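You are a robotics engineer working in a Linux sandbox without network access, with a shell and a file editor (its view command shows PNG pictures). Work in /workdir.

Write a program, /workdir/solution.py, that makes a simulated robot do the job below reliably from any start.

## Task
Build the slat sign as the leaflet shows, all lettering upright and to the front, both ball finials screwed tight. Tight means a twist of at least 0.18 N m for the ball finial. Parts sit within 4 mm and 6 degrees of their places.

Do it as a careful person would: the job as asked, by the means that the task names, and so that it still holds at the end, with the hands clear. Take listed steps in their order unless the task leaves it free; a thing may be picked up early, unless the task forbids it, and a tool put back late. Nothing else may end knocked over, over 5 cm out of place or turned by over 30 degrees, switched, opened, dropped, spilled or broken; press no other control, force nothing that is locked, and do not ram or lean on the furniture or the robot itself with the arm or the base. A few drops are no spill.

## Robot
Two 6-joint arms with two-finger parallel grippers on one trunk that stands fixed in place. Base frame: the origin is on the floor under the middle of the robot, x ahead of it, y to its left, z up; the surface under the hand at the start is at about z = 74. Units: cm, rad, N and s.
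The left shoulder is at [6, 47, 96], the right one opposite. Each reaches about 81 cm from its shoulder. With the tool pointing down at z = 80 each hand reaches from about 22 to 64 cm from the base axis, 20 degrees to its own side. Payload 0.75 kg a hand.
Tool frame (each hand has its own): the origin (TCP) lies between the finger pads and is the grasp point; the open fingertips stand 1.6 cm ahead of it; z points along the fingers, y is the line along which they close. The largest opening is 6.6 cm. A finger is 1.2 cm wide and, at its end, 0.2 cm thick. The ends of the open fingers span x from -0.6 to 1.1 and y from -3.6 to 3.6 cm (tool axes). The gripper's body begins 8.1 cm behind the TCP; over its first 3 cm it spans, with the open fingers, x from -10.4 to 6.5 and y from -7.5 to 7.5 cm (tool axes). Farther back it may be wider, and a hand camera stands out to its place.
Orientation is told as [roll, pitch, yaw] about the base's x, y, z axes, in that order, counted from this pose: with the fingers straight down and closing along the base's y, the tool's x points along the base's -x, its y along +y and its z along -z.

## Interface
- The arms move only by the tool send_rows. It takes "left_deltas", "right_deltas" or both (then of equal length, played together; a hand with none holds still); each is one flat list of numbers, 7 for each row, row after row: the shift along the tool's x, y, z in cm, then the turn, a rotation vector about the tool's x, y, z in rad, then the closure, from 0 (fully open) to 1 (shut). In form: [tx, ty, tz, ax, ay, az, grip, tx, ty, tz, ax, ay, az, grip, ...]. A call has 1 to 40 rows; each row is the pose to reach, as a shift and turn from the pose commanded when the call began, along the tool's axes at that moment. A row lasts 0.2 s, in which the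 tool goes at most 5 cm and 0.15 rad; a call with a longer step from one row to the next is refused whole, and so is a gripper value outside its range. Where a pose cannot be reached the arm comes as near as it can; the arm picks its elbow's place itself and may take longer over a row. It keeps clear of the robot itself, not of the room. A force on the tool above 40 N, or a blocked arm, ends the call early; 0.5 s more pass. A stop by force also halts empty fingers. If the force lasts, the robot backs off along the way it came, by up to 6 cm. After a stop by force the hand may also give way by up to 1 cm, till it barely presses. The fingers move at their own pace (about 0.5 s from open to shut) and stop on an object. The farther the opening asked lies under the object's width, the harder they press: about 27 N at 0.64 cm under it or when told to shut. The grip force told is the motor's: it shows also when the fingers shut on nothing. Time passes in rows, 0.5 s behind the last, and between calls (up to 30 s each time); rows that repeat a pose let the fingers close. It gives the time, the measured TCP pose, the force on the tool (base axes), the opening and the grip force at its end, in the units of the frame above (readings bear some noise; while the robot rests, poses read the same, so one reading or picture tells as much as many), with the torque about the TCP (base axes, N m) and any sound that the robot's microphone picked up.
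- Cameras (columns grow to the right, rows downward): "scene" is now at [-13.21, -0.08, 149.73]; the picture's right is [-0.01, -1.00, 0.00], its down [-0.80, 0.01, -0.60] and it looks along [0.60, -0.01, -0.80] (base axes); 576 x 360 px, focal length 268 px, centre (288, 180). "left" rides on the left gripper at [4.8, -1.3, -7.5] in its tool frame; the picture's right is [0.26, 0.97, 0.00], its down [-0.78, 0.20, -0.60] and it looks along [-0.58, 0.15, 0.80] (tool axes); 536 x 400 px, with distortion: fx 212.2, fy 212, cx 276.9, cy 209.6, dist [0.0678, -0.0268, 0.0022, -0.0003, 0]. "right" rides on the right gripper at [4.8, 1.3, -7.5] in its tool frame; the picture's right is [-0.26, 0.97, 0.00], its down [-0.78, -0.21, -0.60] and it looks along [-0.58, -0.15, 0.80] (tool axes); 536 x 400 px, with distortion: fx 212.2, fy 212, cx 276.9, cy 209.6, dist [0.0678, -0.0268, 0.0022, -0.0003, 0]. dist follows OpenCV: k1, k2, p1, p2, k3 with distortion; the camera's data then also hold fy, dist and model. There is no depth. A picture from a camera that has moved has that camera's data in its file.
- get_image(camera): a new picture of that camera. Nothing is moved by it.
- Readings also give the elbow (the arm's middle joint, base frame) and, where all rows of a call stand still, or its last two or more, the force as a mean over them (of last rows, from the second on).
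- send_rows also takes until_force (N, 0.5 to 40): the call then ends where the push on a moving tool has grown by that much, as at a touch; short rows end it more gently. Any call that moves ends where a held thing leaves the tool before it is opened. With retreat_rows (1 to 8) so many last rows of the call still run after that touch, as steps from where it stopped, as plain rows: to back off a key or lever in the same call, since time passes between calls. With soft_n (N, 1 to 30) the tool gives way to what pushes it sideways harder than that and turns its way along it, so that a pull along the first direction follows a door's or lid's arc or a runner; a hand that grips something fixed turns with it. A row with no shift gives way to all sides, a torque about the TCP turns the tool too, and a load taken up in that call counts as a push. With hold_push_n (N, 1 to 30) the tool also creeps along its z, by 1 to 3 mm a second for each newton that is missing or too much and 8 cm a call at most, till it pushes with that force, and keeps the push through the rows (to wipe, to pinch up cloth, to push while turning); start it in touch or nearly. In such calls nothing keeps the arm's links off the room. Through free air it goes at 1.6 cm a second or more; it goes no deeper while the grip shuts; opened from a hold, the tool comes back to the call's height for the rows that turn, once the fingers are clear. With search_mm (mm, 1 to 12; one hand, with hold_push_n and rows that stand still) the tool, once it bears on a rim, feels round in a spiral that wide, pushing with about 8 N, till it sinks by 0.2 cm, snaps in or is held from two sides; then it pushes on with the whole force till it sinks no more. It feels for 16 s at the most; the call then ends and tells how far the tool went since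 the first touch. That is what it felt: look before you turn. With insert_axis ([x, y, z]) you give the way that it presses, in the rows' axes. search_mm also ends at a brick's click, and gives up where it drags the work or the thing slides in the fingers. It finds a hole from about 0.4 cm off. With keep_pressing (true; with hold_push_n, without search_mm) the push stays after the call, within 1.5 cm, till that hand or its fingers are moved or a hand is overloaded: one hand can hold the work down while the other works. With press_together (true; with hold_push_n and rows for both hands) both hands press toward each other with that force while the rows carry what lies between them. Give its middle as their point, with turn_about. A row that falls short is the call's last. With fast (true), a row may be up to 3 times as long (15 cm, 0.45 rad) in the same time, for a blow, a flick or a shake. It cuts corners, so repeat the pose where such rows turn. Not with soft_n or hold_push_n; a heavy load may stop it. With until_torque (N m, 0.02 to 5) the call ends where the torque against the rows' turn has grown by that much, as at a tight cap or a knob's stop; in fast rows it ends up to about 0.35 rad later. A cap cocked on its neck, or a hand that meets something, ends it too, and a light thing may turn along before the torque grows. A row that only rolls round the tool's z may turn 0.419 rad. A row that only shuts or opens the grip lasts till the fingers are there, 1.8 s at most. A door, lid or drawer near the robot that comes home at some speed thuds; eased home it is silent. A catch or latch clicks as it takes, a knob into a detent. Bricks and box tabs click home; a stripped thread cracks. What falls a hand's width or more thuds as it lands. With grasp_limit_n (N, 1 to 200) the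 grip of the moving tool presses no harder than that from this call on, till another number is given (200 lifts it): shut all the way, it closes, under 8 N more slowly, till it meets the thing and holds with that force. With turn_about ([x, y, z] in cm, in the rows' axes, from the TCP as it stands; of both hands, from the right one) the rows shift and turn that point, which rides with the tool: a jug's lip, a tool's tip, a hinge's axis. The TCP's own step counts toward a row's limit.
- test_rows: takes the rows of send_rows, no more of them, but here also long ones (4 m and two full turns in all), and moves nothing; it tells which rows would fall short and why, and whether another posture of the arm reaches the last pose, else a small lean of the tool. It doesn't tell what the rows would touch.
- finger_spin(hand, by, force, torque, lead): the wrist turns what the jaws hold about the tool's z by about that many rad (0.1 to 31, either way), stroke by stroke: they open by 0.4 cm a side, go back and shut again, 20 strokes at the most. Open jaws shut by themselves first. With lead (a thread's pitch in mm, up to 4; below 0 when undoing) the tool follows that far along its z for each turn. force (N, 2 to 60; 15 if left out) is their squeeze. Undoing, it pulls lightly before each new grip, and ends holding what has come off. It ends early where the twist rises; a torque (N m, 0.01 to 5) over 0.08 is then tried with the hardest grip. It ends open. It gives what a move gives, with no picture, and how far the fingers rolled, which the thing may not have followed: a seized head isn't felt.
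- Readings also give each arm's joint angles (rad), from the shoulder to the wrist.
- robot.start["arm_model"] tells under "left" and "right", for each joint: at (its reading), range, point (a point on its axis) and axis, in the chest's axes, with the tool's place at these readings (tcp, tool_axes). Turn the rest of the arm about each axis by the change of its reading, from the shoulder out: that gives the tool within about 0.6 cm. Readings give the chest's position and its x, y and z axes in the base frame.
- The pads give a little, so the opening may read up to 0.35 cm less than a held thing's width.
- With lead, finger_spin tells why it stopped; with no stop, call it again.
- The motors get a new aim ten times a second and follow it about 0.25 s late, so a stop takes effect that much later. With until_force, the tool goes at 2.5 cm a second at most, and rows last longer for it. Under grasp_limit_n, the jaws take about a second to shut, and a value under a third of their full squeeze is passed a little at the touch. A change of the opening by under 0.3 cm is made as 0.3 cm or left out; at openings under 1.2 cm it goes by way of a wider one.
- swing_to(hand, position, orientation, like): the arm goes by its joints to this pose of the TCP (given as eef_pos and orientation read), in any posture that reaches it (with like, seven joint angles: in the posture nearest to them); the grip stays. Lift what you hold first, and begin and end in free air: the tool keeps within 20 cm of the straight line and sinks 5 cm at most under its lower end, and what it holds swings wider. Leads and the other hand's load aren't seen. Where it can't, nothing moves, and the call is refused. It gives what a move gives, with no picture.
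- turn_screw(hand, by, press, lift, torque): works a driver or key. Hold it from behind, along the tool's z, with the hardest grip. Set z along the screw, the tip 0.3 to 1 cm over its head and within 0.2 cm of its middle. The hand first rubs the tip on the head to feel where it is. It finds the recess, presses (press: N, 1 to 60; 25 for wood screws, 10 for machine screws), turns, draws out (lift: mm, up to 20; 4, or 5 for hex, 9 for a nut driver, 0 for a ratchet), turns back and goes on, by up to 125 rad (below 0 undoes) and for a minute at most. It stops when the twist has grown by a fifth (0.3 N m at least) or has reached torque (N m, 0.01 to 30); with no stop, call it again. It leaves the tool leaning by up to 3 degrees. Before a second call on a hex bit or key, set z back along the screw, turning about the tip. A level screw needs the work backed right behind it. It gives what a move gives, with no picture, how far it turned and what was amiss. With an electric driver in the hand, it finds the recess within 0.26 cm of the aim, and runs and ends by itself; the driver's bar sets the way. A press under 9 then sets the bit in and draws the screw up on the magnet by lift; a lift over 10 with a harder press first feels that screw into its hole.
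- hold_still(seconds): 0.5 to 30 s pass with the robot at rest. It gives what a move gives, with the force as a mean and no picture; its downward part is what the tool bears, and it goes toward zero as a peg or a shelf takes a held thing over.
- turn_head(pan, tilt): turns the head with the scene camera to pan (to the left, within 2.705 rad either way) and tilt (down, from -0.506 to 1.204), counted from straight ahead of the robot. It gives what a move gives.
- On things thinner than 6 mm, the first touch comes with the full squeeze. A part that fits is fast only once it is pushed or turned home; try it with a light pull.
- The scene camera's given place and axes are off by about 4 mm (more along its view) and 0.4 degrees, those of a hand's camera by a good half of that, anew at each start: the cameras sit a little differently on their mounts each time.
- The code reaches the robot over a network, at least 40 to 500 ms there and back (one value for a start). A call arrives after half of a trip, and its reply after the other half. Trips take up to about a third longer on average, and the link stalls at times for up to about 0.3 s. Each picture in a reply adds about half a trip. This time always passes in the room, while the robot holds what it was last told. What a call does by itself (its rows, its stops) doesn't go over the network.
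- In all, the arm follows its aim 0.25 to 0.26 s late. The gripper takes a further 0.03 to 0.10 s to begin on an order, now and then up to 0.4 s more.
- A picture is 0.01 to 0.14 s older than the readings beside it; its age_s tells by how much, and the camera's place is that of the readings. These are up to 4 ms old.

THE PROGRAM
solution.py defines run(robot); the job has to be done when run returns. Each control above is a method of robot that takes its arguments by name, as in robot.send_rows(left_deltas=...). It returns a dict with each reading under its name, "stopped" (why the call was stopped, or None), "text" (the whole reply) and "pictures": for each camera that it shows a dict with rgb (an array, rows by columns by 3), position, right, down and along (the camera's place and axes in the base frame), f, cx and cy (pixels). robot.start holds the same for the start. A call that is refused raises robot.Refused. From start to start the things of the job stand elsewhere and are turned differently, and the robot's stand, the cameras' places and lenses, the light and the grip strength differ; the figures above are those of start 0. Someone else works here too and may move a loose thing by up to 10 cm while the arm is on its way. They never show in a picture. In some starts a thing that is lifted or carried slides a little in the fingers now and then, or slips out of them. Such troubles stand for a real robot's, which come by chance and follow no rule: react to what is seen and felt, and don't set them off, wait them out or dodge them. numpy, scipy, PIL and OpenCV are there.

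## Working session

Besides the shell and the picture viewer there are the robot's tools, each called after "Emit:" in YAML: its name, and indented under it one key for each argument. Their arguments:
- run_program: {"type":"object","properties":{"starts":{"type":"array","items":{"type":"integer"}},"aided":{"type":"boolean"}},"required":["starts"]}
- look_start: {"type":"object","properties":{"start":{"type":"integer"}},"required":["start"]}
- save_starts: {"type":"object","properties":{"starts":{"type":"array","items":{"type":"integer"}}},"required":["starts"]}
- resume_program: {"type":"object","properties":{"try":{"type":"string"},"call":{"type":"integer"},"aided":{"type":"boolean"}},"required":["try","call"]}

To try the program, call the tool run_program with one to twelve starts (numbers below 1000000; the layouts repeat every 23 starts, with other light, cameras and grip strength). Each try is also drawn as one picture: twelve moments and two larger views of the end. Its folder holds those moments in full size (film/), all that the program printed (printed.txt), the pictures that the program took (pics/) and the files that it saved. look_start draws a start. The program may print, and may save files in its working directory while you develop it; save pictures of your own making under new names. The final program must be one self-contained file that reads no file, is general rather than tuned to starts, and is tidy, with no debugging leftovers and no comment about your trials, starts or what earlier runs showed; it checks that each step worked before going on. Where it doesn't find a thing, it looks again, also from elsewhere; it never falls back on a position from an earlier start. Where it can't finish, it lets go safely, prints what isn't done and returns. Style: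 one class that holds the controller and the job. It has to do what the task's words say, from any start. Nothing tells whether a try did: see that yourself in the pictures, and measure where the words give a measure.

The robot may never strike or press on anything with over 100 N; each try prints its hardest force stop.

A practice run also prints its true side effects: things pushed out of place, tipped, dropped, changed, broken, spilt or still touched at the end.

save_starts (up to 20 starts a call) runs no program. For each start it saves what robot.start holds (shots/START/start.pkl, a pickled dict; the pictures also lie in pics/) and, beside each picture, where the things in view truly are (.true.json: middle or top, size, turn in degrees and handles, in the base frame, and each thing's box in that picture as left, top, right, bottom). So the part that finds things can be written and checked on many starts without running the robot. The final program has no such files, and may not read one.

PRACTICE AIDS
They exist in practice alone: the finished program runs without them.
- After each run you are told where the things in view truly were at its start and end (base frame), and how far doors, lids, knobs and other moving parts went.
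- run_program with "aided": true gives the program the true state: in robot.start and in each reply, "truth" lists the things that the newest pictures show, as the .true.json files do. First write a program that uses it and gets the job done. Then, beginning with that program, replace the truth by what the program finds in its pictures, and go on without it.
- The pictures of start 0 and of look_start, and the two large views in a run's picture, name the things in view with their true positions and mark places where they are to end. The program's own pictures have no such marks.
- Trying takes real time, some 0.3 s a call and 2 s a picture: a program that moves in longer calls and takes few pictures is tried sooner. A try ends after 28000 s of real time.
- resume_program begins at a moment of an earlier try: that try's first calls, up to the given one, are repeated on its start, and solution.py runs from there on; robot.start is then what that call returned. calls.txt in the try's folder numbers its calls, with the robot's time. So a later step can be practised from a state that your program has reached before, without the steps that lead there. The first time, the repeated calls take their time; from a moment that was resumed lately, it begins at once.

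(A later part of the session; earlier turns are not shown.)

```bash
cd /workdir && cat src/30_vision* src/40_frames*
```

```text
# ---------------------------------------------------------------------------------------------
# Pictures.

def view_of(picture, camera):
    rgb = np.asarray(picture["rgb"], np.float32)
    return SimpleNamespace(
        camera=camera, rgb=rgb, image=cv2.GaussianBlur(rgb, (0, 0), 0.6), oriented=None, tints=None,
        size=np.array(rgb.shape[1::-1]), dist=np.array(picture.get("dist", np.zeros(5)), float),
        focal=np.array([picture["f"], picture.get("fy", picture["f"])]),
        centre=np.array([picture["cx"], picture["cy"]]) - 0.5)


def camera_pose(picture):
    axes = np.array([picture["right"], picture["down"], picture["along"]]).T
    return pose(picture["position"], Rotation.from_matrix(axes).as_matrix())


def project(view, points, camera=None):
    """The pixels of points in the base frame, and which of them lie in the picture."""
    local = apply(inv(view.camera.world if camera is None else camera), points)
    x, y = np.moveaxis(local[..., :2] / np.maximum(local[..., 2:], 1e-3), -1, 0)
    k1, k2, p1, p2, k3 = view.dist
    ahead = (local[..., 2] > 1) & (x * x + y * y < 2.8)
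    r = np.minimum(x * x + y * y, 2.8)
    gain = 1 + r * (k1 + r * (k2 + r * k3))
    bent = np.stack([x * gain + 2 * p1 * x * y + p2 * (r + 2 * x * x),
                     y * gain + 2 * p2 * x * y + p1 * (r + 2 * y * y)], -1)
    pixels = np.clip(bent * view.focal + view.centre, -3000, 3000)
    return pixels, ahead & (pixels > 3).all(-1) & (pixels < view.size - 4).all(-1)


def sample(image, pixels):
    table = np.asarray(pixels, np.float32).reshape(len(pixels), -1, 2)
    values = cv2.remap(image, table, None, cv2.INTER_LINEAR, borderMode=cv2.BORDER_REPLICATE)
    return values.reshape(pixels.shape[:-1] + image.shape[2:])


def hidden(eye, points, nodes):
    """Which points lie behind a solid of these nodes."""
    out = np.zeros(len(points), bool)
    for node in nodes:
        back = inv(node.world)
        start, form = apply(back, eye), node.shape
        rays = apply(back, points) - start
        share = np.clip(rays @ (form.middle - start) / (rays * rays).sum(1), 0, 1)
        near = ~out & (length(start + share[:, None] * rays - form.middle) < form.radius)
        if near.any():
            rate = rays[near] @ form.planes[:, :3].T
            gap = form.planes[:, :3] @ start + form.planes[:, 3] + 0.01
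            cross = -gap / np.where(np.abs(rate) < 1e-9, 1e-9, rate)
            firsts = np.cumsum([0] + form.counts[:-1])
            enter = np.maximum.reduceat(np.where(rate <= -1e-9, cross, 0), firsts, 1)
            leave = np.minimum.reduceat(np.where(rate > -1e-9, cross, 9), firsts, 1)
            reach = 1 - 0.03 / length(rays[near])[:, None]
            out[near] = ((enter > 0) & (enter < np.minimum(leave, reach))).any(1)
    return out


def marks_of(view, nodes, blockers):
    """The edge points of these nodes that should show in a view."""
    edges = np.concatenate([node.shape.edges for node in nodes])
    owner = np.repeat(np.arange(len(nodes)), [len(node.shape.edges) for node in nodes])
    worlds = np.array([node.world for node in nodes])[owner]
    turned = np.einsum("nab,nkb->nka", worlds[:, :3, :3], edges[:, :5])
    points, eye = turned[:, 0] + worlds[:, :3, 3], view.camera.world[:3, 3]
    facing = np.einsum("na,nfa->nf", unit(eye - points), turned[:, 2:4])
    smooth = edges[:, 5, 1] > 0
    pixels, shown = project(view, points)
    shown &= np.where(smooth, facing.prod(1) < 0, facing.max(1) > 0.03)
    shown[shown] = ~hidden(eye, points[shown], blockers)
    along, darker = (project(view, points + 0.01 * turned[:, k])[0] - pixels for k in (1, 4))
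    normals = unit(along) @ np.array([[0.0, 1], [-1, 0]])
    weights = np.minimum(1, length(along) * 100 * edges[:, 5, 0] / 3)
    weights *= np.where(smooth, 1, np.clip(np.abs(facing).min(1) / 0.2, 0.15, 1))
    totals = np.bincount(owner, weights * shown, len(nodes))
    variances = (0.6 ** 2 + (0.025 * view.focal[0] / length(points - eye)) ** 2) * (1 + totals / 60)[owner]
    return SimpleNamespace(
        nodes=nodes, owner=owner[shown], local=edges[shown, 0], normals=normals[shown],
        weights=weights[shown], totals=totals, trust=(weights / variances)[shown],
        dark=np.sign((darker * normals).sum(1).round(6))[shown])


def trace(view, marks):
    """The marks' pixels, and how these follow a small motion given in the base frame."""
    worlds = np.array([node.world for node in marks.nodes])[marks.owner]
    points = np.einsum("nab,nb->na", worlds[:, :3, :3], marks.local) + worlds[:, :3, 3]
    pixels = project(view, points + 0.01 * np.array([0 * X, X, Y, Z])[:, None])[0]
    slope = np.moveaxis(pixels[1:] - pixels[0], 0, -1) * 100
    return pixels[0], np.concatenate([slope, np.cross(points[:, None], slope)], -1)


def edges_near(view, pixels, marks, radius):
    """How far along each mark's normal the likeliest edge lies, and its strength from 0 to 1."""
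    steps = np.arange(-radius - 1, radius + 1.01, 0.5)
    line = pixels[:, None] + steps[:, None] * marks.normals[:, None]
    aside = marks.normals[:, None, ::-1] * (1, -1)
    profile = sum(sample(view.image, line + k * aside) for k in (-1, 0, 1)) / 3
    slope = profile[:, 2:] - profile[:, :-2]
    size = length(slope) * (slope.sum(2) * marks.dark[:, None] <= 0)
    mid, before, after = size[:, 1:-1], size[:, :-2], size[:, 2:]
    contrast = mid / np.sqrt(profile[:, 2:-2].mean(2) / 100 + 0.1)
    merit = np.where((mid >= before) & (mid > after), contrast / (contrast + 12), 0)
    best = (merit * np.exp(-0.7 * (steps[2:-2] / radius) ** 2)).argmax(1)
    pick = np.arange(len(best)), best
    bend = np.minimum(before[pick] + after[pick] - 2 * mid[pick], -1e-6)
    offsets = steps[2:-2][best] + 0.25 * np.clip((before[pick] - after[pick]) / bend, -1, 1)
    return offsets, np.clip((contrast[pick] - 2.5) / 7, 0, 1) * (merit[pick] > 0)


def oriented(view, blur):
    """Edge strength across each of 12 directions, spread by this many pixels."""
    if view.oriented is None:
        gx, gy = (cv2.Sobel(view.image, cv2.CV_32F, *d, scale=1 / 8) for d in ((1, 0), (0, 1)))
        gain = 1 / (view.image.mean(2) / 100 + 0.1)
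        xx, xy, yy = ((a * b).sum(2) * gain for a, b in ((gx, gx), (gx, gy), (gy, gy)))
        across = [np.maximum(c * c * xx + 2 * c * s * xy + s * s * yy, 0)
                  for c, s in ring(1, 24, start=0)[:12].astype(np.float32)]
        view.oriented = [a / (a + 60) * (a / (xx + yy + 1e-3)) ** 6 for a in across]
    width = 2 * int(5 * blur) + 1
    return [np.pad(cv2.GaussianBlur(m, (0, 0), blur) - 0.5 * cv2.blur(m, (width, width)), 1)
            for m in view.oriented]


def best_mixes(view, pixels, normals, modes, keep=4):
    """The likeliest mixes of the ways in which marks may be displaced, each of variance 1.

    The search begins on a coarse grid and narrows round its best points.
    """
    sizes = np.sqrt((modes ** 2).sum(1).mean(0)) + 1e-6
    bins = np.rint(np.arctan2(normals[:, 1], normals[:, 0]) * 12 / np.pi).astype(int) % 12
    step = 1.5
    while np.prod(2 * np.rint(3.3 * sizes / step) + 1) > 150000:
        step *= 1.5
    shifts = step * np.stack(grid(*(np.arange(-n, n + 1) for n in np.rint(3.3 * sizes / step))), 1)
    while True:
        shifts = shifts[length(shifts / sizes) < 4]
        mixes, maps = np.float32(shifts / sizes), oriented(view, 0.55 * step)
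        scores = np.zeros(len(mixes))
        for pixel, mode, k in zip(np.float32(pixels + 1.5), np.float32(modes), bins):
            u, v = (mode @ mixes.T + pixel[:, None]).astype(int)
            scores += maps[k][v.clip(0, view.size[1] + 1), u.clip(0, view.size[0] + 1)]
        scores = scores / len(pixels) - 0.003 / step * length(mixes) ** 2
        peaks, least = [], scores.max() - 0.4 * abs(scores.max())
        while len(peaks) < (keep if step < 2 else 25) and scores.max() >= least:
            peaks.append(shifts[scores.argmax()])
            scores[length(shifts - peaks[-1]) < 2.1 * step] = -np.inf
        if step < 2:
            return np.array(peaks) / sizes
        step /= 1.5
        around = np.stack(grid(*([-1, 0, 1] if size > step / 5 else [0] for size in sizes)), 1)
        shifts = (np.array(peaks)[:, None] + step * around).reshape(-1, len(sizes))


def likeness(tints, colour):
    """How well tints match a colour, from 0 to 1."""
    margins = np.minimum(tints - TINTS[colour][0], TINTS[colour][1] - tints) / (0.3, 0.08, 0.08)
    return np.clip(margins + 0.5, 0, 1).prod(-1)


def spots(colour, weight, xs, ys, zs):
    """Places on a thing that have a colour (its own if None), or with a weight below 0 have not."""
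    points = np.stack(grid(xs, ys, zs), 1)
    return [(point, colour, weight / len(points)) for point in points]


def likely_places(view, probes, middle, reach, yaws, keep):
    """The (match, x, y, yaw) at which the coloured spots of a thing on the table match a view best.

    A spot may be allowed several colours; each of them then counts up to its even share.
    """
    cell = 0.4
    pad = int(max(length(point[:2]) for point, _, _ in probes) / cell) + 2
    xs, ys = (m + cell * np.arange(-n - pad, n + pad + 1)
              for m, n in zip(middle, (np.array(reach) / cell).astype(int)))
    rows, columns = len(xs) - 2 * pad, len(ys) - 2 * pad
    levels = {}
    for height in {point[2] for point, _, _ in probes}:
        pixels, shown = project(view, np.stack(grid(xs, ys, TABLE + height), 1))
        tints = sample(view.tints, pixels.reshape(len(xs), len(ys), 2))
        levels[height] = np.where(shown.reshape(len(xs), -1, 1), tints, 9)
    total, most = np.zeros((len(yaws), rows, columns), np.float32), 0
    for colour in sorted({colour for _, colours, _ in probes for colour in colours}):
        own = [probe for probe in probes if colour in probe[1]]
        maps = {z: np.float32(likeness(levels[z], colour)) for z in {point[2] for point, _, _ in own}}
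        share = sum(max(weight, 0) / len(colours) for _, colours, weight in own)
        for sums, axes in zip(total, rot(np.outer(yaws, Z))):
            score = np.zeros_like(sums)
            for point, _, weight in own:
                i, j = np.rint(axes @ point / cell)[:2].astype(int) + pad
                score += weight * maps[point[2]][i:i + rows, j:j + columns]
            sums += np.minimum(score, share)
        most += share
    best, out = total.max(0) / most, []
    for _ in range(keep):
        i, j = np.unravel_index(best.argmax(), best.shape)
        out.append((best[i, j], xs[i + pad], ys[j + pad], yaws[total[:, i, j].argmax()]))
        best[max(i - 4, 0):i + 5, max(j - 4, 0):j + 5] = -1
    return out


def gaps(points, nodes):
    """About how far each point is from the nearest solid of these nodes; below 0 inside."""
    flat = points.reshape(-1, 3).astype(np.float32)
    out = np.full(len(flat), FAR, np.float32)
    for node in nodes:
        form, back = node.shape, inv(node.world).astype(np.float32)
        near = length(flat - apply(node.world, form.middle).astype(np.float32)) < form.radius + FAR
        if near.any():
            planes = form.planes.astype(np.float32) @ back
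            heights = planes[:, :3] @ flat[near].T + planes[:, 3:]
            solids = np.split(heights, np.cumsum(form.counts[:-1]))
            out[near] = np.minimum(out[near], np.min([s.max(0) for s in solids], 0))
    return out.reshape(points.shape[:-1])


def lineage(node):
    return [node] + lineage(node.parent) if node else []


def among(node, nodes):
    return any(node is other for other in nodes)


def index(node, nodes):
    return [node is other for other in nodes].index(True)


# ---------------------------------------------------------------------------------------------

class SignBuilder:
    """The controller and the job."""

    def __init__(self, robot):
        self.robot = robot
        self.nodes, self.cov = [], np.zeros((0, 0))
        self.random = np.random.default_rng(0)
        self.head = self.add("head")
        self.scene = self.add("scene", sigma=[0.4, 0.4, 0.6] + [0.007] * 3, parent=self.head)
        self.arms = self.left, self.right = self.add_arm("left", 1), self.add_arm("right", -1)
        self.left.other, self.right.other = self.right, self.left
        self.add_room()
        self.add_kit()
        self.built = []
        self.read(robot.start)

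    # ----------------------------------------------------------------------------- the frames

    def add(self, name, rest=np.eye(4), sigma=0, parent=None, form=None, **extra):
        """A new frame. It lies within about `sigma` of `rest`, as seen from its parent."""
        node = SimpleNamespace(**{"name": name, "shape": form, "known": True, "probes": [],
                                  "colour": None, "arm": None, **extra})
        node.slot = np.arange(6) + len(self.cov)
        self.cov = np.pad(self.cov, (0, 6))
        self.nodes.append(node)
        self.put(node, rest, sigma, parent)
        return node

    def add_arm(self, name, side):
        arm = SimpleNamespace(
            name=name, side=side, q=np.zeros(6), offsets=np.zeros(6), aim=None, closure=0.0,
            width=OPEN, held=None, lens=None, drag=np.c_[np.zeros(6), STICKING],
            drag_cov=np.tile(np.diag([3e-3, 2e-3]) ** 2, (6, 1, 1)))
        shoulder = self.robot.start["arm_model"][name]["point"][1] + 96 * Z
        arm.base = self.add("base", pose(shoulder), [0.45] * 3 + [0.002] * 3)
        arm.joints = self.add("joints", sigma=np.array([1.5, 1.5, 2, 4, 3, 3]) * DEG,
                              parent=arm.base, arm=arm)
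        arm.hand = self.add("hand", sigma=WOBBLE, parent=arm.joints, form=hand_shape(side))
        arm.mount = self.add("mount", sigma=[0.22] * 3 + [0.005] * 3, parent=arm.hand)
        arm.camera = self.add(name, parent=arm.mount)
        arm.grasp = self.add("grasp", parent=arm.hand)
        arm.fingers = [self.add("finger", parent=arm.hand, form=finger_shape(s)) for s in (1, -1)]
        arm.links = [self.add("upper arm", form=shape([box((-3, -4, -4), (7, 4, 33))])),
                     self.add("forearm", form=shape([slab(3, 3.2, -3, 33)]))]
        arm.body = [arm.hand, *arm.fingers, *arm.links]
        return arm

    def add_room(self):
        self.table = self.add("table", form=shape([box((10, -150, 60), (150, 150, TABLE))], balls=[]))
        self.add("platform", form=shape([box((-40, -60, 60), (18.5, 60, 83.6)),
                                         box((-8, 37, 80), (17, 57, 100)),
                                         box((-8, -57, 80), (17, -37, 100))], balls=[]))
        self.surroundings = self.add("other kits", form=surroundings_shape(34))

    def add_kit(self):
        def loose(name, form, probes=()):
            return self.add(name, form=form, probes=list(probes), known=False)

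        def stocked(name, form, probes, holder, places, colour=None):
            return [self.add(name, place, [0.06, 0.04, 0.03, 0.015, 0.004, 0.005], holder, form,
                             probes=probes, colour=colour) for place in places]

        span = np.linspace(-1, 1, 9)
        self.foot = loose("foot", foot_shape(), (
            spots("brown", 1, 10.5 * span, [-3, 0, 3], 3.6)
            + spots("dark", 0.4, [-POST_X, POST_X], 0, 3.6)
            + spots("brown", -0.5, 9 * span, [-6, 6], 3.6)
            + spots("brown", -0.3, [-13, 13], [-2, 2], 3.6)))
        self.label_seen = False
        self.rail = loose("cross rail", rail_shape(), (
            spots("wood", 1, [-10, -7.4, -6.3, -3, -1.8, 1.8, 3, 6.3, 7.4, 10], [-0.6, 0.6], 1.4)
            + spots("dark", 0.6, [-POST_X, -STAR_PITCH, 0, STAR_PITCH, POST_X], 0, 1.4)
            + spots("dark", -0.6, [-6.8, -2.4, 2.4, 6.8], 0, 1.4)
            + spots("wood", -0.8, 9 * span, [-3.2, 3.2], 1.4)
            + spots("wood", -0.2, [-12.2, 12.2], 0, 1.4)))
        self.post_rack = loose("post rack", block_shape(7, 3, 3.2))
        self.posts = stocked(
            "post", post_shape(), spots("post", 1, [-0.7, 0.7], 0, [0, 2, 9, 16, 18.3])
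            + spots("post", -0.5, [-2.8, 2.8], 0, [2, 16]) + spots("post", -0.5, 0, 0, [-4, 21.5]),
            self.post_rack, [upright(-4, 0, 3.2, 0), upright(4, 0, 3.2, np.pi)])
        self.slat_rack = loose("slat rack", rack_shape(6.4, 1.3))
        self.slats = stocked(
            "slat", block_shape(8.4, 0.4, SLAT_HEIGHT), spots(None, 1, 7.8 * span, 0, 2.9)
            + spots(None, -0.4, [-9.6, 9.6], 0, 2.9),
            self.slat_rack, shift(0, 4.0 * np.arange(-2, 3), 0.5), SLATS)
        self.spacer_rack = loose("spacer rack", rack_shape(5, 1.6))
        self.spacers = stocked(
            "spacer", block_shape(8.4, 0.4, SPACER_HEIGHT), spots("dark", 1, 7.8 * span, 0, 0.6)
            + spots("dark", -0.8, 7.8 * span[::2], [-1.9, 1.9], 0.6)
            + spots("dark", -0.2, [-9.4, 9.4], 0, 0.6),
            self.spacer_rack, shift(0, 3.9 * np.arange(-2, 3), 1.2))
        self.finials = [loose("finial", finial_shape(), (
            spots("white", 1, [-0.6, 0, 0.6], [-0.6, 0, 0.6], 2.4)
            + spots("white", -0.8, [-2.5, 2.5], [-1, 1], 2.4)
            + spots("white", -0.8, [-1, 1], [-2.5, 2.5], 2.4)
            + spots("red", -1, [-2, 2], [-2, 2], 2.4))) for _ in range(2)]
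        self.star_rack = loose("star rack", block_shape(8.5, 2, 1.8))
        self.stars = stocked(
            "star", star_shape(), spots(None, 1, [-0.6, 0, 0.6], -0.4, [1.5, 2.3])
            + spots(None, -0.3, [-3.3, 3.3], -0.4, 1.5),
            self.star_rack, shift(7.0 * np.arange(-1, 2), 0, 1.8), STARS)
        self.leaflet = loose("leaflet", leaflet_shape(), (
            spots("white", 1, 21 * span, 0.6, 1) + spots("white", -1, 20 * span, -1.2, 0)
            + spots("white", -0.5, [-23, 23], 0.6, 1)))
        self.racks = [self.post_rack, self.slat_rack, self.spacer_rack, self.star_rack]
        self.parts = [self.foot, self.rail, *self.posts, *self.slats, *self.spacers,
                      *self.finials, *self.stars]
        leans, offsets = (np.unique(np.outer([-1, 1], sizes)) for sizes in (
            [0, 5, 10, 15, 20, 27, 30], [0, 1.5, 3, 3.8, 4.5]))
        for parts, holds in (
                ([self.rail], holds_of(2.4, 4.6, 3, 3.5 * span[::2], 0.45, 2, leans, [-8, 0, 8])),
                (self.posts, holds_of(2.4, 5.4, 4, 0, [6, 8, 10, 12], 8, range(40, 91, 5), beside=True)),
                (self.slats, holds_of(0.8, 2.6, 4.5, offsets, 1.7, 2, leans)),
                (self.spacers, holds_of(0.8, 2.6, 2.5, offsets, 0.15, 2, leans)),
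                (self.finials, holds_of(2.8, 4.8, 4, -TIP[0], 0.8, 16, np.arange(0, 51, 10))),
                (self.stars, holds_of(0.8, 3, 2.5, 0, 1.3, 2, leans, np.arange(-15, 16, 3)))):
            for part in parts:
                part.holds = holds

    def put(self, node, rest, sigma, parent=None):
        """Gives a frame a new place, and forgets all else about it."""
        node.rest, node.parent = rest, parent
        node.world = (parent.world if parent else np.eye(4)) @ rest
        self.loosen(node, sigma, 0)

    def loosen(self, node, sigma, keep=1.0):
        """Adds doubt about a frame's place, and keeps only a share of the former error."""
        self.cov[node.slot] *= keep
        self.cov[:, node.slot] *= keep
        self.cov[node.slot, node.slot] += np.square(sigma)

    def hang(self, node, parent, world=None):
        """Hangs a frame on another one, where it is."""
        world = node.world if world is None else world
        change = np.eye(len(self.cov))
        change[node.slot] = np.linalg.solve(screws(world), self.motion(node) - self.motion(parent))
        self.cov = change @ self.cov @ change.T
        node.parent, node.rest = parent, inv(parent.world) @ world if parent else world
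        self.refresh()

    def motion(self, node):
        """How a frame moves, in the base frame, with each of the errors."""
        out = np.zeros((6, len(self.cov)))
        for link in lineage(node):
            out[:, link.slot] = link.screws if link.arm else screws(link.world)
        return out

    def doubt(self, node, seen_from=None):
        """The standard errors of a frame along and about its own axes."""
        rows = np.linalg.solve(screws(node.world), self.motion(node) - self.motion(seen_from))
        return np.sqrt(np.abs(np.diag(rows @ self.cov @ rows.T)))

    def refresh(self, errors=None, commit=False):
        """Works out where all frames lie, with these errors made good."""
        errors = np.zeros(len(self.cov)) if errors is None else errors
        for node, step in zip(self.nodes, untwist(errors.reshape(-1, 6))):
            if node.arm:
                arm, offsets = node.arm, node.arm.offsets + errors[node.slot]
                frames = arm.base.world @ chain(arm.side, arm.q + offsets)
                node.world, node.screws = frames[6], joint_screws(arm.side, frames).T
                arm.links[0].rest, arm.links[1].rest = frames[1:3]
                arm.offsets = offsets if commit else arm.offsets
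            else:
                local = node.rest @ step
                node.world = node.parent.world @ local if node.parent else local
                node.rest = local if commit else node.rest

    def things(self, but=()):
        """All solid frames whose place is known."""
        return [node for node in self.nodes if node.shape and not among(node, but)
                and all(link.known for link in lineage(node))]

    def children(self, node):
        return [other for other in self.nodes if other.parent is node]
```

```bash
cd /workdir && cat src/45_look* src/50_move*
```

```text
    # -------------------------------------------------------------------------------- looking

    def read(self, reply):
        """Takes over the readings of a reply."""
        self.reply = reply
        for arm in self.arms:
            axes = Rotation.from_euler("xyz", reply[arm.name + "_orientation"]).as_matrix() @ DOWN
            tool = pose(reply[arm.name + "_eef_pos"], axes)
            if arm.lens is None:
                picture = reply["pictures"][arm.name]
                arm.lens = arm.mount.rest = inv(tool) @ camera_pose(picture)
                arm.view, arm.shoulder = view_of(picture, arm.camera), arm.base.rest
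            arm.width = reply[arm.name + "_grip_width"]
            arm.fingers[0].rest, arm.fingers[1].rest = shift(y=np.array([0.5, -0.5]) * arm.width)
            self.moved(arm, tool)
        self.refresh()

    def moved(self, arm, tool):
        q = joints_for(arm.side, inv(arm.shoulder) @ tool)
        keep = np.exp(-length(q - arm.q) / 0.7)
        arm.hand.rest = untwist(keep * twist(arm.hand.rest))
        self.loosen(arm.hand, WOBBLE * np.sqrt(1 - keep ** 2), keep)
        arm.q = q

    def picture(self, arm=None):
        """A new view from a hand's camera, or else from the head's."""
        name = arm.name if arm else "scene"
        picture = self.robot.get_image(camera=name)["pictures"][name]
        if arm:
            self.moved(arm, camera_pose(picture) @ inv(arm.lens))
            self.put(arm.camera, np.eye(4), [0.008] * 3 + [0.0005] * 3, arm.mount)
        else:
            self.head.rest = camera_pose(picture)
        self.refresh()
        return view_of(picture, arm.camera if arm else self.scene)

    def blockers(self):
        return self.things(but=[self.table, self.surroundings])

    def tint(self, view):
        """Gives a view its colours, taken against the bare table's."""
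        if view.tints is None:
            points = np.stack(grid(np.arange(20, 70, 1.5), np.arange(-50, 34, 1.5), TABLE), 1)
            pixels, shown = project(view, points)
            shown[shown] = ~hidden(view.camera.world[:3, 3], points[shown], self.blockers())
            pixels = pixels[shown] if shown.sum() > 20 else pixels
            logs = np.log((view.image + 8) / (np.median(sample(view.image, pixels), 0) + 8))
            view.tints = np.float32(logs @ np.array([[1 / 3, 1, 0], [1 / 3, -1, -1], [1 / 3, 0, 1]]))

    def tints_at(self, view, frame, points):
        """The tints at those of these points of a frame that show; None if few do."""
        self.tint(view)
        points = apply(frame.world, points)
        pixels, shown = project(view, points)
        shown &= ~hidden(view.camera.world[:3, 3], points, self.blockers())
        return sample(view.tints, pixels[shown]) if shown.sum() >= max(2, len(points) / 4) else None

    def motions(self, view, nodes):
        """The errors that bear on a view of these nodes, and how each node moves with them."""
        motions = np.array([self.motion(node) for node in nodes]) - self.motion(view.camera)
        used = np.flatnonzero((np.abs(motions).max((0, 1)) > 1e-9) & (self.cov.diagonal() > 0))
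        return used, motions[:, :, used]

    def guesses(self, view, nodes):
        """A few sets of errors that lay the nodes' edges near those in the picture."""
        marks = marks_of(view, nodes, self.blockers())
        if marks.weights.sum() < 3:
            return []
        used, motions = self.motions(view, nodes)
        pixels, rows = trace(view, marks)
        pick = np.searchsorted(np.cumsum(marks.weights), np.linspace(0.002, 0.998, 300)
                               * marks.weights.sum())
        variances, axes = np.linalg.eigh(self.cov[np.ix_(used, used)])
        scales = np.sqrt(variances.clip(1e-14))
        moves = rows[pick] @ motions[marks.owner[pick]] @ (axes * scales)
        ways = np.linalg.eigh(np.tensordot(moves, moves, ((0, 1), (0, 1))))[1][:, :-7:-1]
        mixes = best_mixes(view, pixels[pick], marks.normals[pick], moves @ ways)
        return [self.cov[:, used] @ (axes / scales) @ ways @ mix for mix in mixes]

    def fit(self, view, nodes, errors, radii=(4, 3, 2.5, 2, 1.5)):
        """Refines errors till the nodes' edges lie on the picture's. Nothing is taken over yet."""
        self.refresh(errors)
        marks = marks_of(view, nodes, self.blockers())
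        if not len(marks.owner):
            return None
        shown = marks.totals
        used, motions = self.motions(view, nodes)
        cov, motions = self.cov[np.ix_(used, used)], motions[marks.owner]
        for radius in radii:
            pixels, rows = trace(view, marks)
            rows = np.einsum("nk,nka,nam->nm", marks.normals, rows, motions, optimize=True)
            miss, strength = edges_near(view, pixels, marks, radius)
            goal = miss + rows @ errors[used]
            for _ in range(4):
                trust = marks.trust * strength / (1 + (miss / (0.45 * radius)) ** 2) ** 2
                gain = rows.T @ (rows * trust[:, None])
                pull = np.linalg.solve(np.eye(len(used)) + gain @ cov, rows.T @ (goal * trust))
                miss = goal - rows @ (cov @ pull)
            errors = self.cov[:, used] @ pull
            self.refresh(errors)
        agreed = np.bincount(marks.owner, marks.weights * strength * np.exp(-(miss / 0.9) ** 2),
                             len(nodes))
        surprise = pull @ cov @ pull
        return SimpleNamespace(errors=errors, used=used, gain=gain, pull=pull, surprise=surprise,
                               shown=shown, shares=agreed / (shown + 2),
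                               merit=(agreed.sum() - 0.15 * surprise) / (shown.sum() + 5))

    def best_fit(self, view, nodes):
        fits = [self.fit(view, nodes, errors) for errors in self.guesses(view, nodes)]
        self.refresh()
        return max(filter(None, fits), key=lambda fit: fit.merit, default=None)

    def suspect(self, view, nodes, fit, frames, part=None):
        """Tries whether these (frame, sigma) are far off. If that fits clearly better, they are loosened.

        A part in a hand is sought by itself, and if it fits poorly, also turned between the pads.
        """
        cov, self.cov = self.cov, np.zeros_like(self.cov)
        for frame, sigma in frames:
            self.loosen(frame, sigma)
        extra, starts, fits = self.cov, [0 * fit.errors], [fit]
        if part:
            pivots = [0, -0.25, 0.25, -0.5, 0.5] if fit.shares[index(part, nodes)] < 0.55 else [0]
            starts = fit.errors + np.outer(pivots, np.eye(len(cov))[part.parent.slot[4]])
        for start in starts:
            self.refresh(start)
            self.cov = extra if part else cov + extra
            guesses = self.guesses(view, [part] if part else nodes)
            self.cov = cov + extra
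            fits += filter(None, (self.fit(view, nodes, start + errors) for errors in guesses))
        bold, self.cov = max(fits, key=lambda fit: fit.merit), cov
        if bold.merit > fit.merit + 0.01 and (bold.shares > np.maximum(fit.shares + 0.07, 0.55)).any():
            print('   suspect', [f.name for f, _ in frames], fit.shown.astype(int), fit.shares, bold.shares, [(bold.errors - fit.errors)[f.slot] for f, _ in frames]) #D
            self.cov[bold.used, bold.used] += (1.5 * extra.diagonal()[bold.used] * bold.pull) ** 2
            fit = self.fit(view, nodes, bold.errors, (2, 1.5)) or fit
        self.refresh()
        return fit

    def wary_fit(self, view, nodes):
        """The best fit, also if a part has slid in a hand, a thing was nudged or an arm has strayed."""
        fit = self.best_fit(view, nodes)
        for arm in self.arms:
            if fit and among(arm.held, nodes) and fit.shares[index(arm.held, nodes)] < 0.85:
                fit = self.suspect(view, nodes, fit, [(arm.grasp, SLIDE)], arm.held)
        if fit and (fit.shares[fit.shown > 20] < 0.75).any():
            roots = [node for node in self.parts + self.racks if node.parent is None
                     and any(among(node, lineage(other)) for other in nodes)]
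            fit = self.suspect(view, nodes, fit, [(arm.hand, 4 * WOBBLE) for arm in self.arms]
                               + [(root, NUDGE) for root in roots])
        return fit

    def observe(self, view, nodes, search=True):
        """Corrects all frames by what a view shows of these nodes; returns those that it confirms."""
        fit = self.wary_fit(view, nodes) if search else self.fit(view, nodes, np.zeros(len(self.cov)))
        self.shares = fit and (round(float(fit.surprise)), fit.shares, fit.shown.astype(int)) #D
        if fit and fit.surprise < 60:
            nodes = [n for n, shown, share in zip(nodes, fit.shown, fit.shares)
                     if shown > 5 and share > 0.42]
            fit = nodes and self.fit(view, nodes, fit.errors, (2, 1.5))
            if fit:
                across = self.cov[:, fit.used]
                self.cov = self.cov - across @ np.linalg.solve(
                    np.eye(len(fit.used)) + fit.gain @ across[fit.used], fit.gain @ across.T)
                self.cov = (self.cov + self.cov.T) / 2
                self.refresh(fit.errors, commit=True)
                return nodes
        self.refresh()
        return []

    def find(self, view, thing, reach=None):
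        """Searches a view for a thing on the table: all over, or this far round its last place."""
        self.tint(view)
        members = [thing] + self.children(thing)
        probes = [(apply(inv(thing.world) @ member.world, point).round(2),
                   (colour,) if colour else member.colour, weight)
                  for member in members for point, colour, weight in member.probes]
        outlined = [member for member in members if len(member.shape.edges)]
        area = (thing.world[:2, 3], (reach, reach)) if reach else ((52, -6), (32, 42))
        yaws = np.arange(-90, 90, 3) * DEG + (yaw_of(thing.world) if thing.known else -np.pi / 2)
        others = self.things(but=[self.table, reach and self.surroundings, *members,
                                  *self.left.body, *self.right.body])
        rest, known, cov, options = thing.rest, thing.known, self.cov, []
        for match, x, y, yaw in likely_places(
                view, probes, *area, yaws[:1] if among(thing, self.finials) else yaws, 8):
            place = upright(x, y, TABLE, yaw)
            balls = thing.shape.balls
            taken = (gaps(apply(place, balls[:, :3]), others) < balls[:, 3] / 2).any()
            if match > 0.2 and not taken and len(options) < 3:
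                self.cov = np.zeros_like(cov)
                self.lay(thing, place, 0.9)
                fit = self.best_fit(view, outlined)
                if fit:
                    self.refresh(fit.errors)
                    options.append((match + fit.merit, thing.world))
        self.cov = cov.copy()
        if options:
            self.lay(thing, max(options, key=lambda option: option[0])[1], 4)
            if self.observe(view, outlined, search=False):
                return True
        thing.rest, thing.known, self.cov = rest, known, cov
        self.refresh()
        return False

    def lay(self, thing, place, sigma):
        """Takes a thing to stand on the table, near this place."""
        spin = 0 if among(thing, self.finials) else sigma / 12
        self.put(thing, upright(*place[:2, 3], TABLE, yaw_of(place)),
                 [sigma, sigma, 0.01, 0.001, 0.0005, spin])
        thing.known = True
        self.refresh()

    def read_label(self, view):
        """Turns the foot's frame so that the label is at its front, if a long side shows well."""
        foot = self.foot
        sight = unit(apply(inv(foot.world), view.camera.world[:3, 3]) - 1.8 * Z)
        middle, ends = (
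            self.tints_at(view, foot, np.stack(grid(xs, 4.3 * np.sign(sight[1]), [1.4, 2.2]), 1))
            for xs in (np.linspace(-6, 6, 13), [-10, -9, 9, 10]))
        if not self.label_seen and abs(sight[1]) > 0.3 and middle is not None and ends is not None:
            brighter = np.median(middle[:, 0]) - np.median(ends[:, 0])
            self.label_seen = not 0.15 < brighter < 0.35
            if self.label_seen and (brighter > 0.25) == (sight[1] > 0):
                self.hang(foot, None, foot.world @ turn(Z, np.pi))

    def name_colours(self, view, parts, colours):
        """Tells coloured parts apart, and lists them in the order of these colours."""
        tints = [self.tints_at(view, part, [point for point, _, weight in part.probes if weight > 0])
                 for part in parts]
        if any(tint is None for tint in tints):
            return False
        matches = np.array([[likeness(tint, colour).mean() for tint in tints] for colour in colours])
        rows, order = linear_sum_assignment(matches, maximize=True)
        if np.sort(matches[rows, order])[1] < 0.4:
            return False
        parts[:] = [parts[i] for i in order]
        for part, colour in zip(parts, colours):
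            part.colour, part.name = (colour,), f"{colour} {part.name}"
        return True

    def look(self, arm, nodes):
        """Takes a picture with a hand's camera; returns those of these nodes that it confirms."""
        self.view = self.picture(arm)
        return self.observe(self.view, [n for n in nodes if among(n, self.things())])

    # --------------------------------------------------------------------------------- moving

    def posture(self, arm, tools):
        """The joint readings at which the hand truly is at these poses."""
        return joints_for(arm.side, inv(arm.base.world) @ tools @ inv(arm.hand.rest)) - arm.offsets

    def clearance(self, arm, q, ignore=(), width=None):
        """How much room the arm and its load have in each of these postures."""
        frames = arm.base.world @ chain(arm.side, np.reshape(q, (-1, 6)) + arm.offsets)
        spare = np.array([0, 0, 0, 1])
        half = (arm.width if width is None else width) / 2
        balls = [finger.shape.balls + (0, side * half, 0, 0)
                 for finger, side in zip(arm.fingers, (1, -1))]
        balls.append(arm.hand.shape.balls + 0.3 * spare)
        if arm.held:
            load = arm.held.shape.balls
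            balls.append(np.c_[apply(inv(arm.hand.world) @ arm.held.world, load[:, :3]), load[:, 3]])
        balls, forearm = np.concatenate(balls), arm.links[1].shape.balls + spare
        points = np.concatenate([apply(frames[:, 6], balls[:, :3]),
                                 apply(frames[:, 2], forearm[:, :3])], 1)
        room = np.minimum(gaps(points, self.things([*arm.body, *arm.other.body, arm.held, *ignore])),
                          gaps(points, [n for n in arm.other.body if not among(n, ignore)]) - 1.5)
        return (room - np.r_[balls[:, 3], forearm[:, 3]]).min(1)

    def choose(self, arm, paths, costs, need=0.1, enough=1.0, count=1, **options):
        """The cheapest of these joint paths that are in reach and have room, as {index: cost}."""
        reach = leeway(paths).min(1)
        costs = costs + 600 * np.maximum(0.2 - reach, 0) ** 2
        order = np.flatnonzero((reach > 0) & (np.abs(np.diff(paths, axis=1)) < 0.6).all((1, 2)))
        order, totals = order[np.argsort(costs[order])], {}
        for batch in np.array_split(order, len(order) // 60 + 1):
            if not len(batch) or (np.array([*totals.values()]) <= costs[batch[0]]).sum() >= count:
                break
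            room = self.clearance(arm, paths[batch], **options).reshape(len(batch), -1).min(1)
            totals.update({i: costs[i] + 10 * max(1 - r / enough, 0)
                           for i, r in zip(batch, room) if r > need})
        return {i: totals[i] for i in sorted(totals, key=totals.get)[:count]}

    def route(self, arm, goal):
        """Joint postures that lead to a goal through free air, or None."""
        ends = np.array([arm.q, goal])
        tools = (arm.base.world @ chain(arm.side, ends + arm.offsets))[:, 6]
        ups, backs = grid([0, 5, 12, 22], [0, 5, 12])
        lifts = self.posture(arm, shift(z=ups[1:]) @ tools[:, None] @ shift(z=-backs[1:]))
        strays = (ends[0] + self.random.random((120, 1)) * (ends[1] - ends[0])
                  + self.random.normal(size=(120, 6)) * (0.3, 0.3, 0.3, 0.4, 0.4, 0.5)
                  - (0, 0.25, 0.1, 0, 0, 0))
        stops = np.concatenate([lifts.reshape(-1, 6), strays])
        stops = stops[leeway(stops) > 0]
        stops = np.concatenate([ends, stops[self.clearance(arm, stops) > 1.5]])
        spans = length((stops[:, None] - stops) * LEVERS)
        tight = self.clearance(arm, ends)

        def free(a, b):
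            way = np.linspace(stops[a], stops[b], int(spans[a, b] / 1.2) + 2)
            need = (tight + 0.12 * length((way[:, None] - ends) * LEVERS)).min(1).clip(max=2) - 0.15
            return all((self.clearance(arm, way[k]) > need[k]).all()
                       for k in (slice(len(way) // 2 % 5, None, 5), slice(None)))

        queue, done = [(0.0, 0.0, [0])], set()
        for _ in range(1500):
            while queue and queue[0][2][-1] in done:
                heapq.heappop(queue)
            if not queue:
                break
            _, cost, way = heapq.heappop(queue)
            if len(way) == 1 or free(*way[-2:]):
                if way[-1] == 1:
                    return stops[way]
                done.add(way[-1])
                for stop in set(range(len(stops))) - done:
                    total = cost + spans[way[-1], stop] + 3
                    heapq.heappush(queue, (total + 1.3 * spans[stop, 1], total, way + [stop]))
        return None

    def send(self, arm, aims, **options):
        """Commands these poses, seen from the shoulder; tells whether nothing stopped the arm."""
        require(leeway(joints_for(arm.side, aims)).min() > -0.07, "a move is out of reach")
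        rows = [arm.aim]
        for aim in aims:
            step = length(twist(inv(rows[-1]) @ aim).reshape(2, 3)) / (4.5, 0.14)
            rows += list(between(rows[-1], aim, np.linspace(0, 1, int(step.max()) + 2)[1:]))
        for batch in np.array_split(rows[1:], len(rows) // 40 + 1):
            deltas = np.c_[twist(inv(arm.aim) @ batch), np.full(len(batch), arm.closure)]
            self.read(self.robot.send_rows(**{arm.name + "_deltas": deltas.ravel().tolist()}, **options))
            arm.aim = chain(arm.side, arm.q)[6] if self.reply["stopped"] else batch[-1]
            require(not arm.held or arm.width > arm.held.holds.widths.min() - 0.55, "a part slipped out")
            if self.reply["stopped"]:
                return False
        return True

    def aims(self, arm, q, heading=None, force=0 * Z, point=TIP):
        """The poses to command for these joint angles, with sag and friction made good.

        The joints are to move with this heading, and a point in the tool's frame is to bear a force.
        """
        frames = arm.base.world @ chain(arm.side, q + arm.offsets)
        moment = np.cross(apply(frames[..., 6, :, :], [point])[..., 0, :], force)
        wrench = np.concatenate([force + 0 * moment, moment], -1)
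        lead = GIVE * np.einsum("...ja,...a->...j", joint_screws(arm.side, frames), wrench) / 100
        heading = np.clip(lead / 0.003, -1, 1) if heading is None else heading
        lead += arm.drag[:, 0] + heading * arm.drag[:, 1] - sag(arm.side, q)
        return chain(arm.side, q + lead)[..., 6, :, :]

    def follow(self, arm, way, pace=2.6, force=0 * Z):
        """Moves through these postures, `pace` cm a row, with the fingertips bearing this force."""
        start = arm.q
        way = np.concatenate([[start], np.reshape(way, (-1, 6))])
        marks = np.r_[0, np.cumsum(length(np.diff(way, axis=0) * LEVERS) + 1e-9)]
        shares = np.linspace(0, 1, int(1.25 * marks[-1] / pace) + 2)
        shares = np.interp(np.r_[shares, 1], [0, 0.12, 0.85, 1], [0, 0.06, 0.94, 1])
        path = np.stack([np.interp(shares * marks[-1], marks, joint) for joint in way.T], 1)
        steps = np.diff(path, axis=0)
        steps[-1] = steps[-2]
        heading = np.clip(steps * len(steps) / 0.003, -1, 1)
        done = self.send(arm, self.aims(arm, path[1:], heading, force))
        if done and not force.any():
            self.learn_drag(arm, start, heading[-1], arm.aim)
        return done

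    def slide(self, arm, step, point=None, pace=0.5, free=True):
        """Shifts a point that rides with the hand; returns by how much it fell short.

        The aim is not turned, which keeps the wrist steady. A joint stays put till its aim leaves
        a band of friction, so the aims are sought at which such joints take the point there.
        """
        point = arm.hand.world[:3, 3] if point is None else point
        start, local = arm.q, apply(inv(arm.joints.world), point)
        count = int(length(step) / pace) + 1
        steps = np.outer(np.r_[1:count + 1, count] / count, step)
        aims = pose(arm.aim[:3, 3] + steps, arm.aim[:3, :3])
        lag = sag(arm.side, joints_for(arm.side, aims)) - arm.drag[:, 0]
        for _ in range(50):
            rests = joints_for(arm.side, aims) + lag
            q = np.clip(start, rests - arm.drag[:, 1], rests + arm.drag[:, 1])
            tools = arm.base.world @ chain(arm.side, q + arm.offsets)[:, 6]
            aims[:, :3, 3] += 0.7 * np.clip(point + steps - apply(tools, [local])[:, 0], -0.3, 0.3)
        eased = pose(self.aims(arm, q[-1], 0)[:3, 3], arm.aim[:3, :3])
        if self.send(arm, np.array([*aims, aims[-1], aims[-1], eased]) if free else aims) and free:
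            self.learn_drag(arm, start, np.sign(arm.q - start), aims[-1])
        return point + step - apply(arm.joints.world, local)

    def learn_drag(self, arm, start, heading, aim):
        """Updates each joint's steady lag and its band of friction after a move through free air."""
        change = min(1.0, length(arm.q - start) / 0.6)
        arm.drag_cov += np.diag([1.5e-3, 1e-3]) ** 2 * (change + 0.1)
        lags = joints_for(arm.side, aim) + sag(arm.side, arm.q) - arm.q
        for j, (steady, band) in enumerate(arm.drag):
            slid = abs(arm.q[j] - start[j]) > 0.003 and abs(heading[j]) > 0.9
            if slid or abs(lags[j] - steady) > band:
                row = np.array([1, np.sign(heading[j] if slid else lags[j] - steady)])
                gain = arm.drag_cov[j] @ row / (row @ arm.drag_cov[j] @ row + 2e-3 ** 2)
                arm.drag[j] += gain * np.clip(lags[j] - row @ arm.drag[j], -0.008, 0.008)
                arm.drag_cov[j] -= np.outer(gain, row @ arm.drag_cov[j])
        arm.drag[:, 1] = arm.drag[:, 1].clip(0.5 * STICKING, 2 * STICKING)

    def press(self, arm, force, point=None):
        """Draws the aim ahead till a point on the hand bears this force; returns how it moved."""
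        point = apply(arm.hand.world, TIP) if point is None else point
        local = apply(inv(arm.joints.world), point)
        aim = self.aims(arm, arm.q, None, force, local)
        self.send(arm, between(arm.aim, aim, [0.3, 0.6, 0.85, 1, 1]))
        return apply(arm.joints.world, local) - point

    def steer(self, arm, tool, pace=1.0):
        """Moves the hand straight to a pose."""
        way = self.posture(arm, between(arm.hand.world, tool, np.linspace(0, 1, 9)[1:]))
        return self.follow(arm, way, pace)

    def settle(self, arm, node, goal, points, within=0.05, tilt=0.03, tries=8):
        """Brings the hand, or the part in it, to a pose in free air; mostly these points of it count.

        It returns how far they stay off sideways.
        """
        for left in range(tries, -1, -1):
            places = apply(node.world, points)
            misses = apply(goal, points) - places
            step, sideways = misses.mean(0), length(misses[:, :2]).max()
            turned = (length(twist(inv(node.world) @ goal)[3:]) > tilt * (1 + 0.3 * (tries - left))
                      or length((misses - step)[:, :2]).max() > 0.9 * within)
            if not left or (not turned and sideways < within and abs(step[2]) < 3 * within):
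                return sideways
            if turned and left > 2:
                self.steer(arm, goal @ inv(node.world) @ arm.hand.world)
            else:
                self.slide(arm, step, places.mean(0))

    def roll(self, arm, angle):
        """Turns the wrist alone, about the tool's z; tells whether nothing stopped it."""
        angles = np.linspace(0, angle, int(abs(angle) / 0.4) + 2)[1:]
        rows = np.outer(angles, np.eye(7)[5]) + arm.closure * np.eye(7)[6]
        self.read(self.robot.send_rows(**{arm.name + "_deltas": rows.ravel().tolist()}))
        arm.aim = chain(arm.side, arm.q)[6] if self.reply["stopped"] else arm.aim @ turn(Z, angle)
        return not self.reply["stopped"]

    def travel(self, arm, goal):
        """Goes to a posture by a free way; tells whether it got there."""
        way = self.route(arm, goal) if leeway(goal) > -0.04 else None
        return way is not None and self.follow(arm, way[1:])

    def park(self, arm):
        """Draws an arm back to its own side, out of the head's view of the work."""
        goal = self.posture(arm, pose((24, 52 * arm.side, 107), DOWN))
        return length(goal - arm.q) < 0.15 or self.travel(arm, goal)

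    def anchor(self, arm, place):
        """Sends an arm to a place by its joints, which also makes its commanded pose known."""
        self.read(self.robot.swing_to(hand=arm.name, position=list(place), orientation=[0, 0, 0]))
        arm.aim = inv(arm.shoulder) @ pose(place, DOWN)

    def grip(self, arm, width, **options):
        """Sets the fingers' opening; 0 shuts them with full force."""
        arm.closure = 1 - width / OPEN
        rows = [0.0] * 6 + [arm.closure]
        self.read(self.robot.send_rows(**{arm.name + "_deltas": rows * 2}, **options))
```

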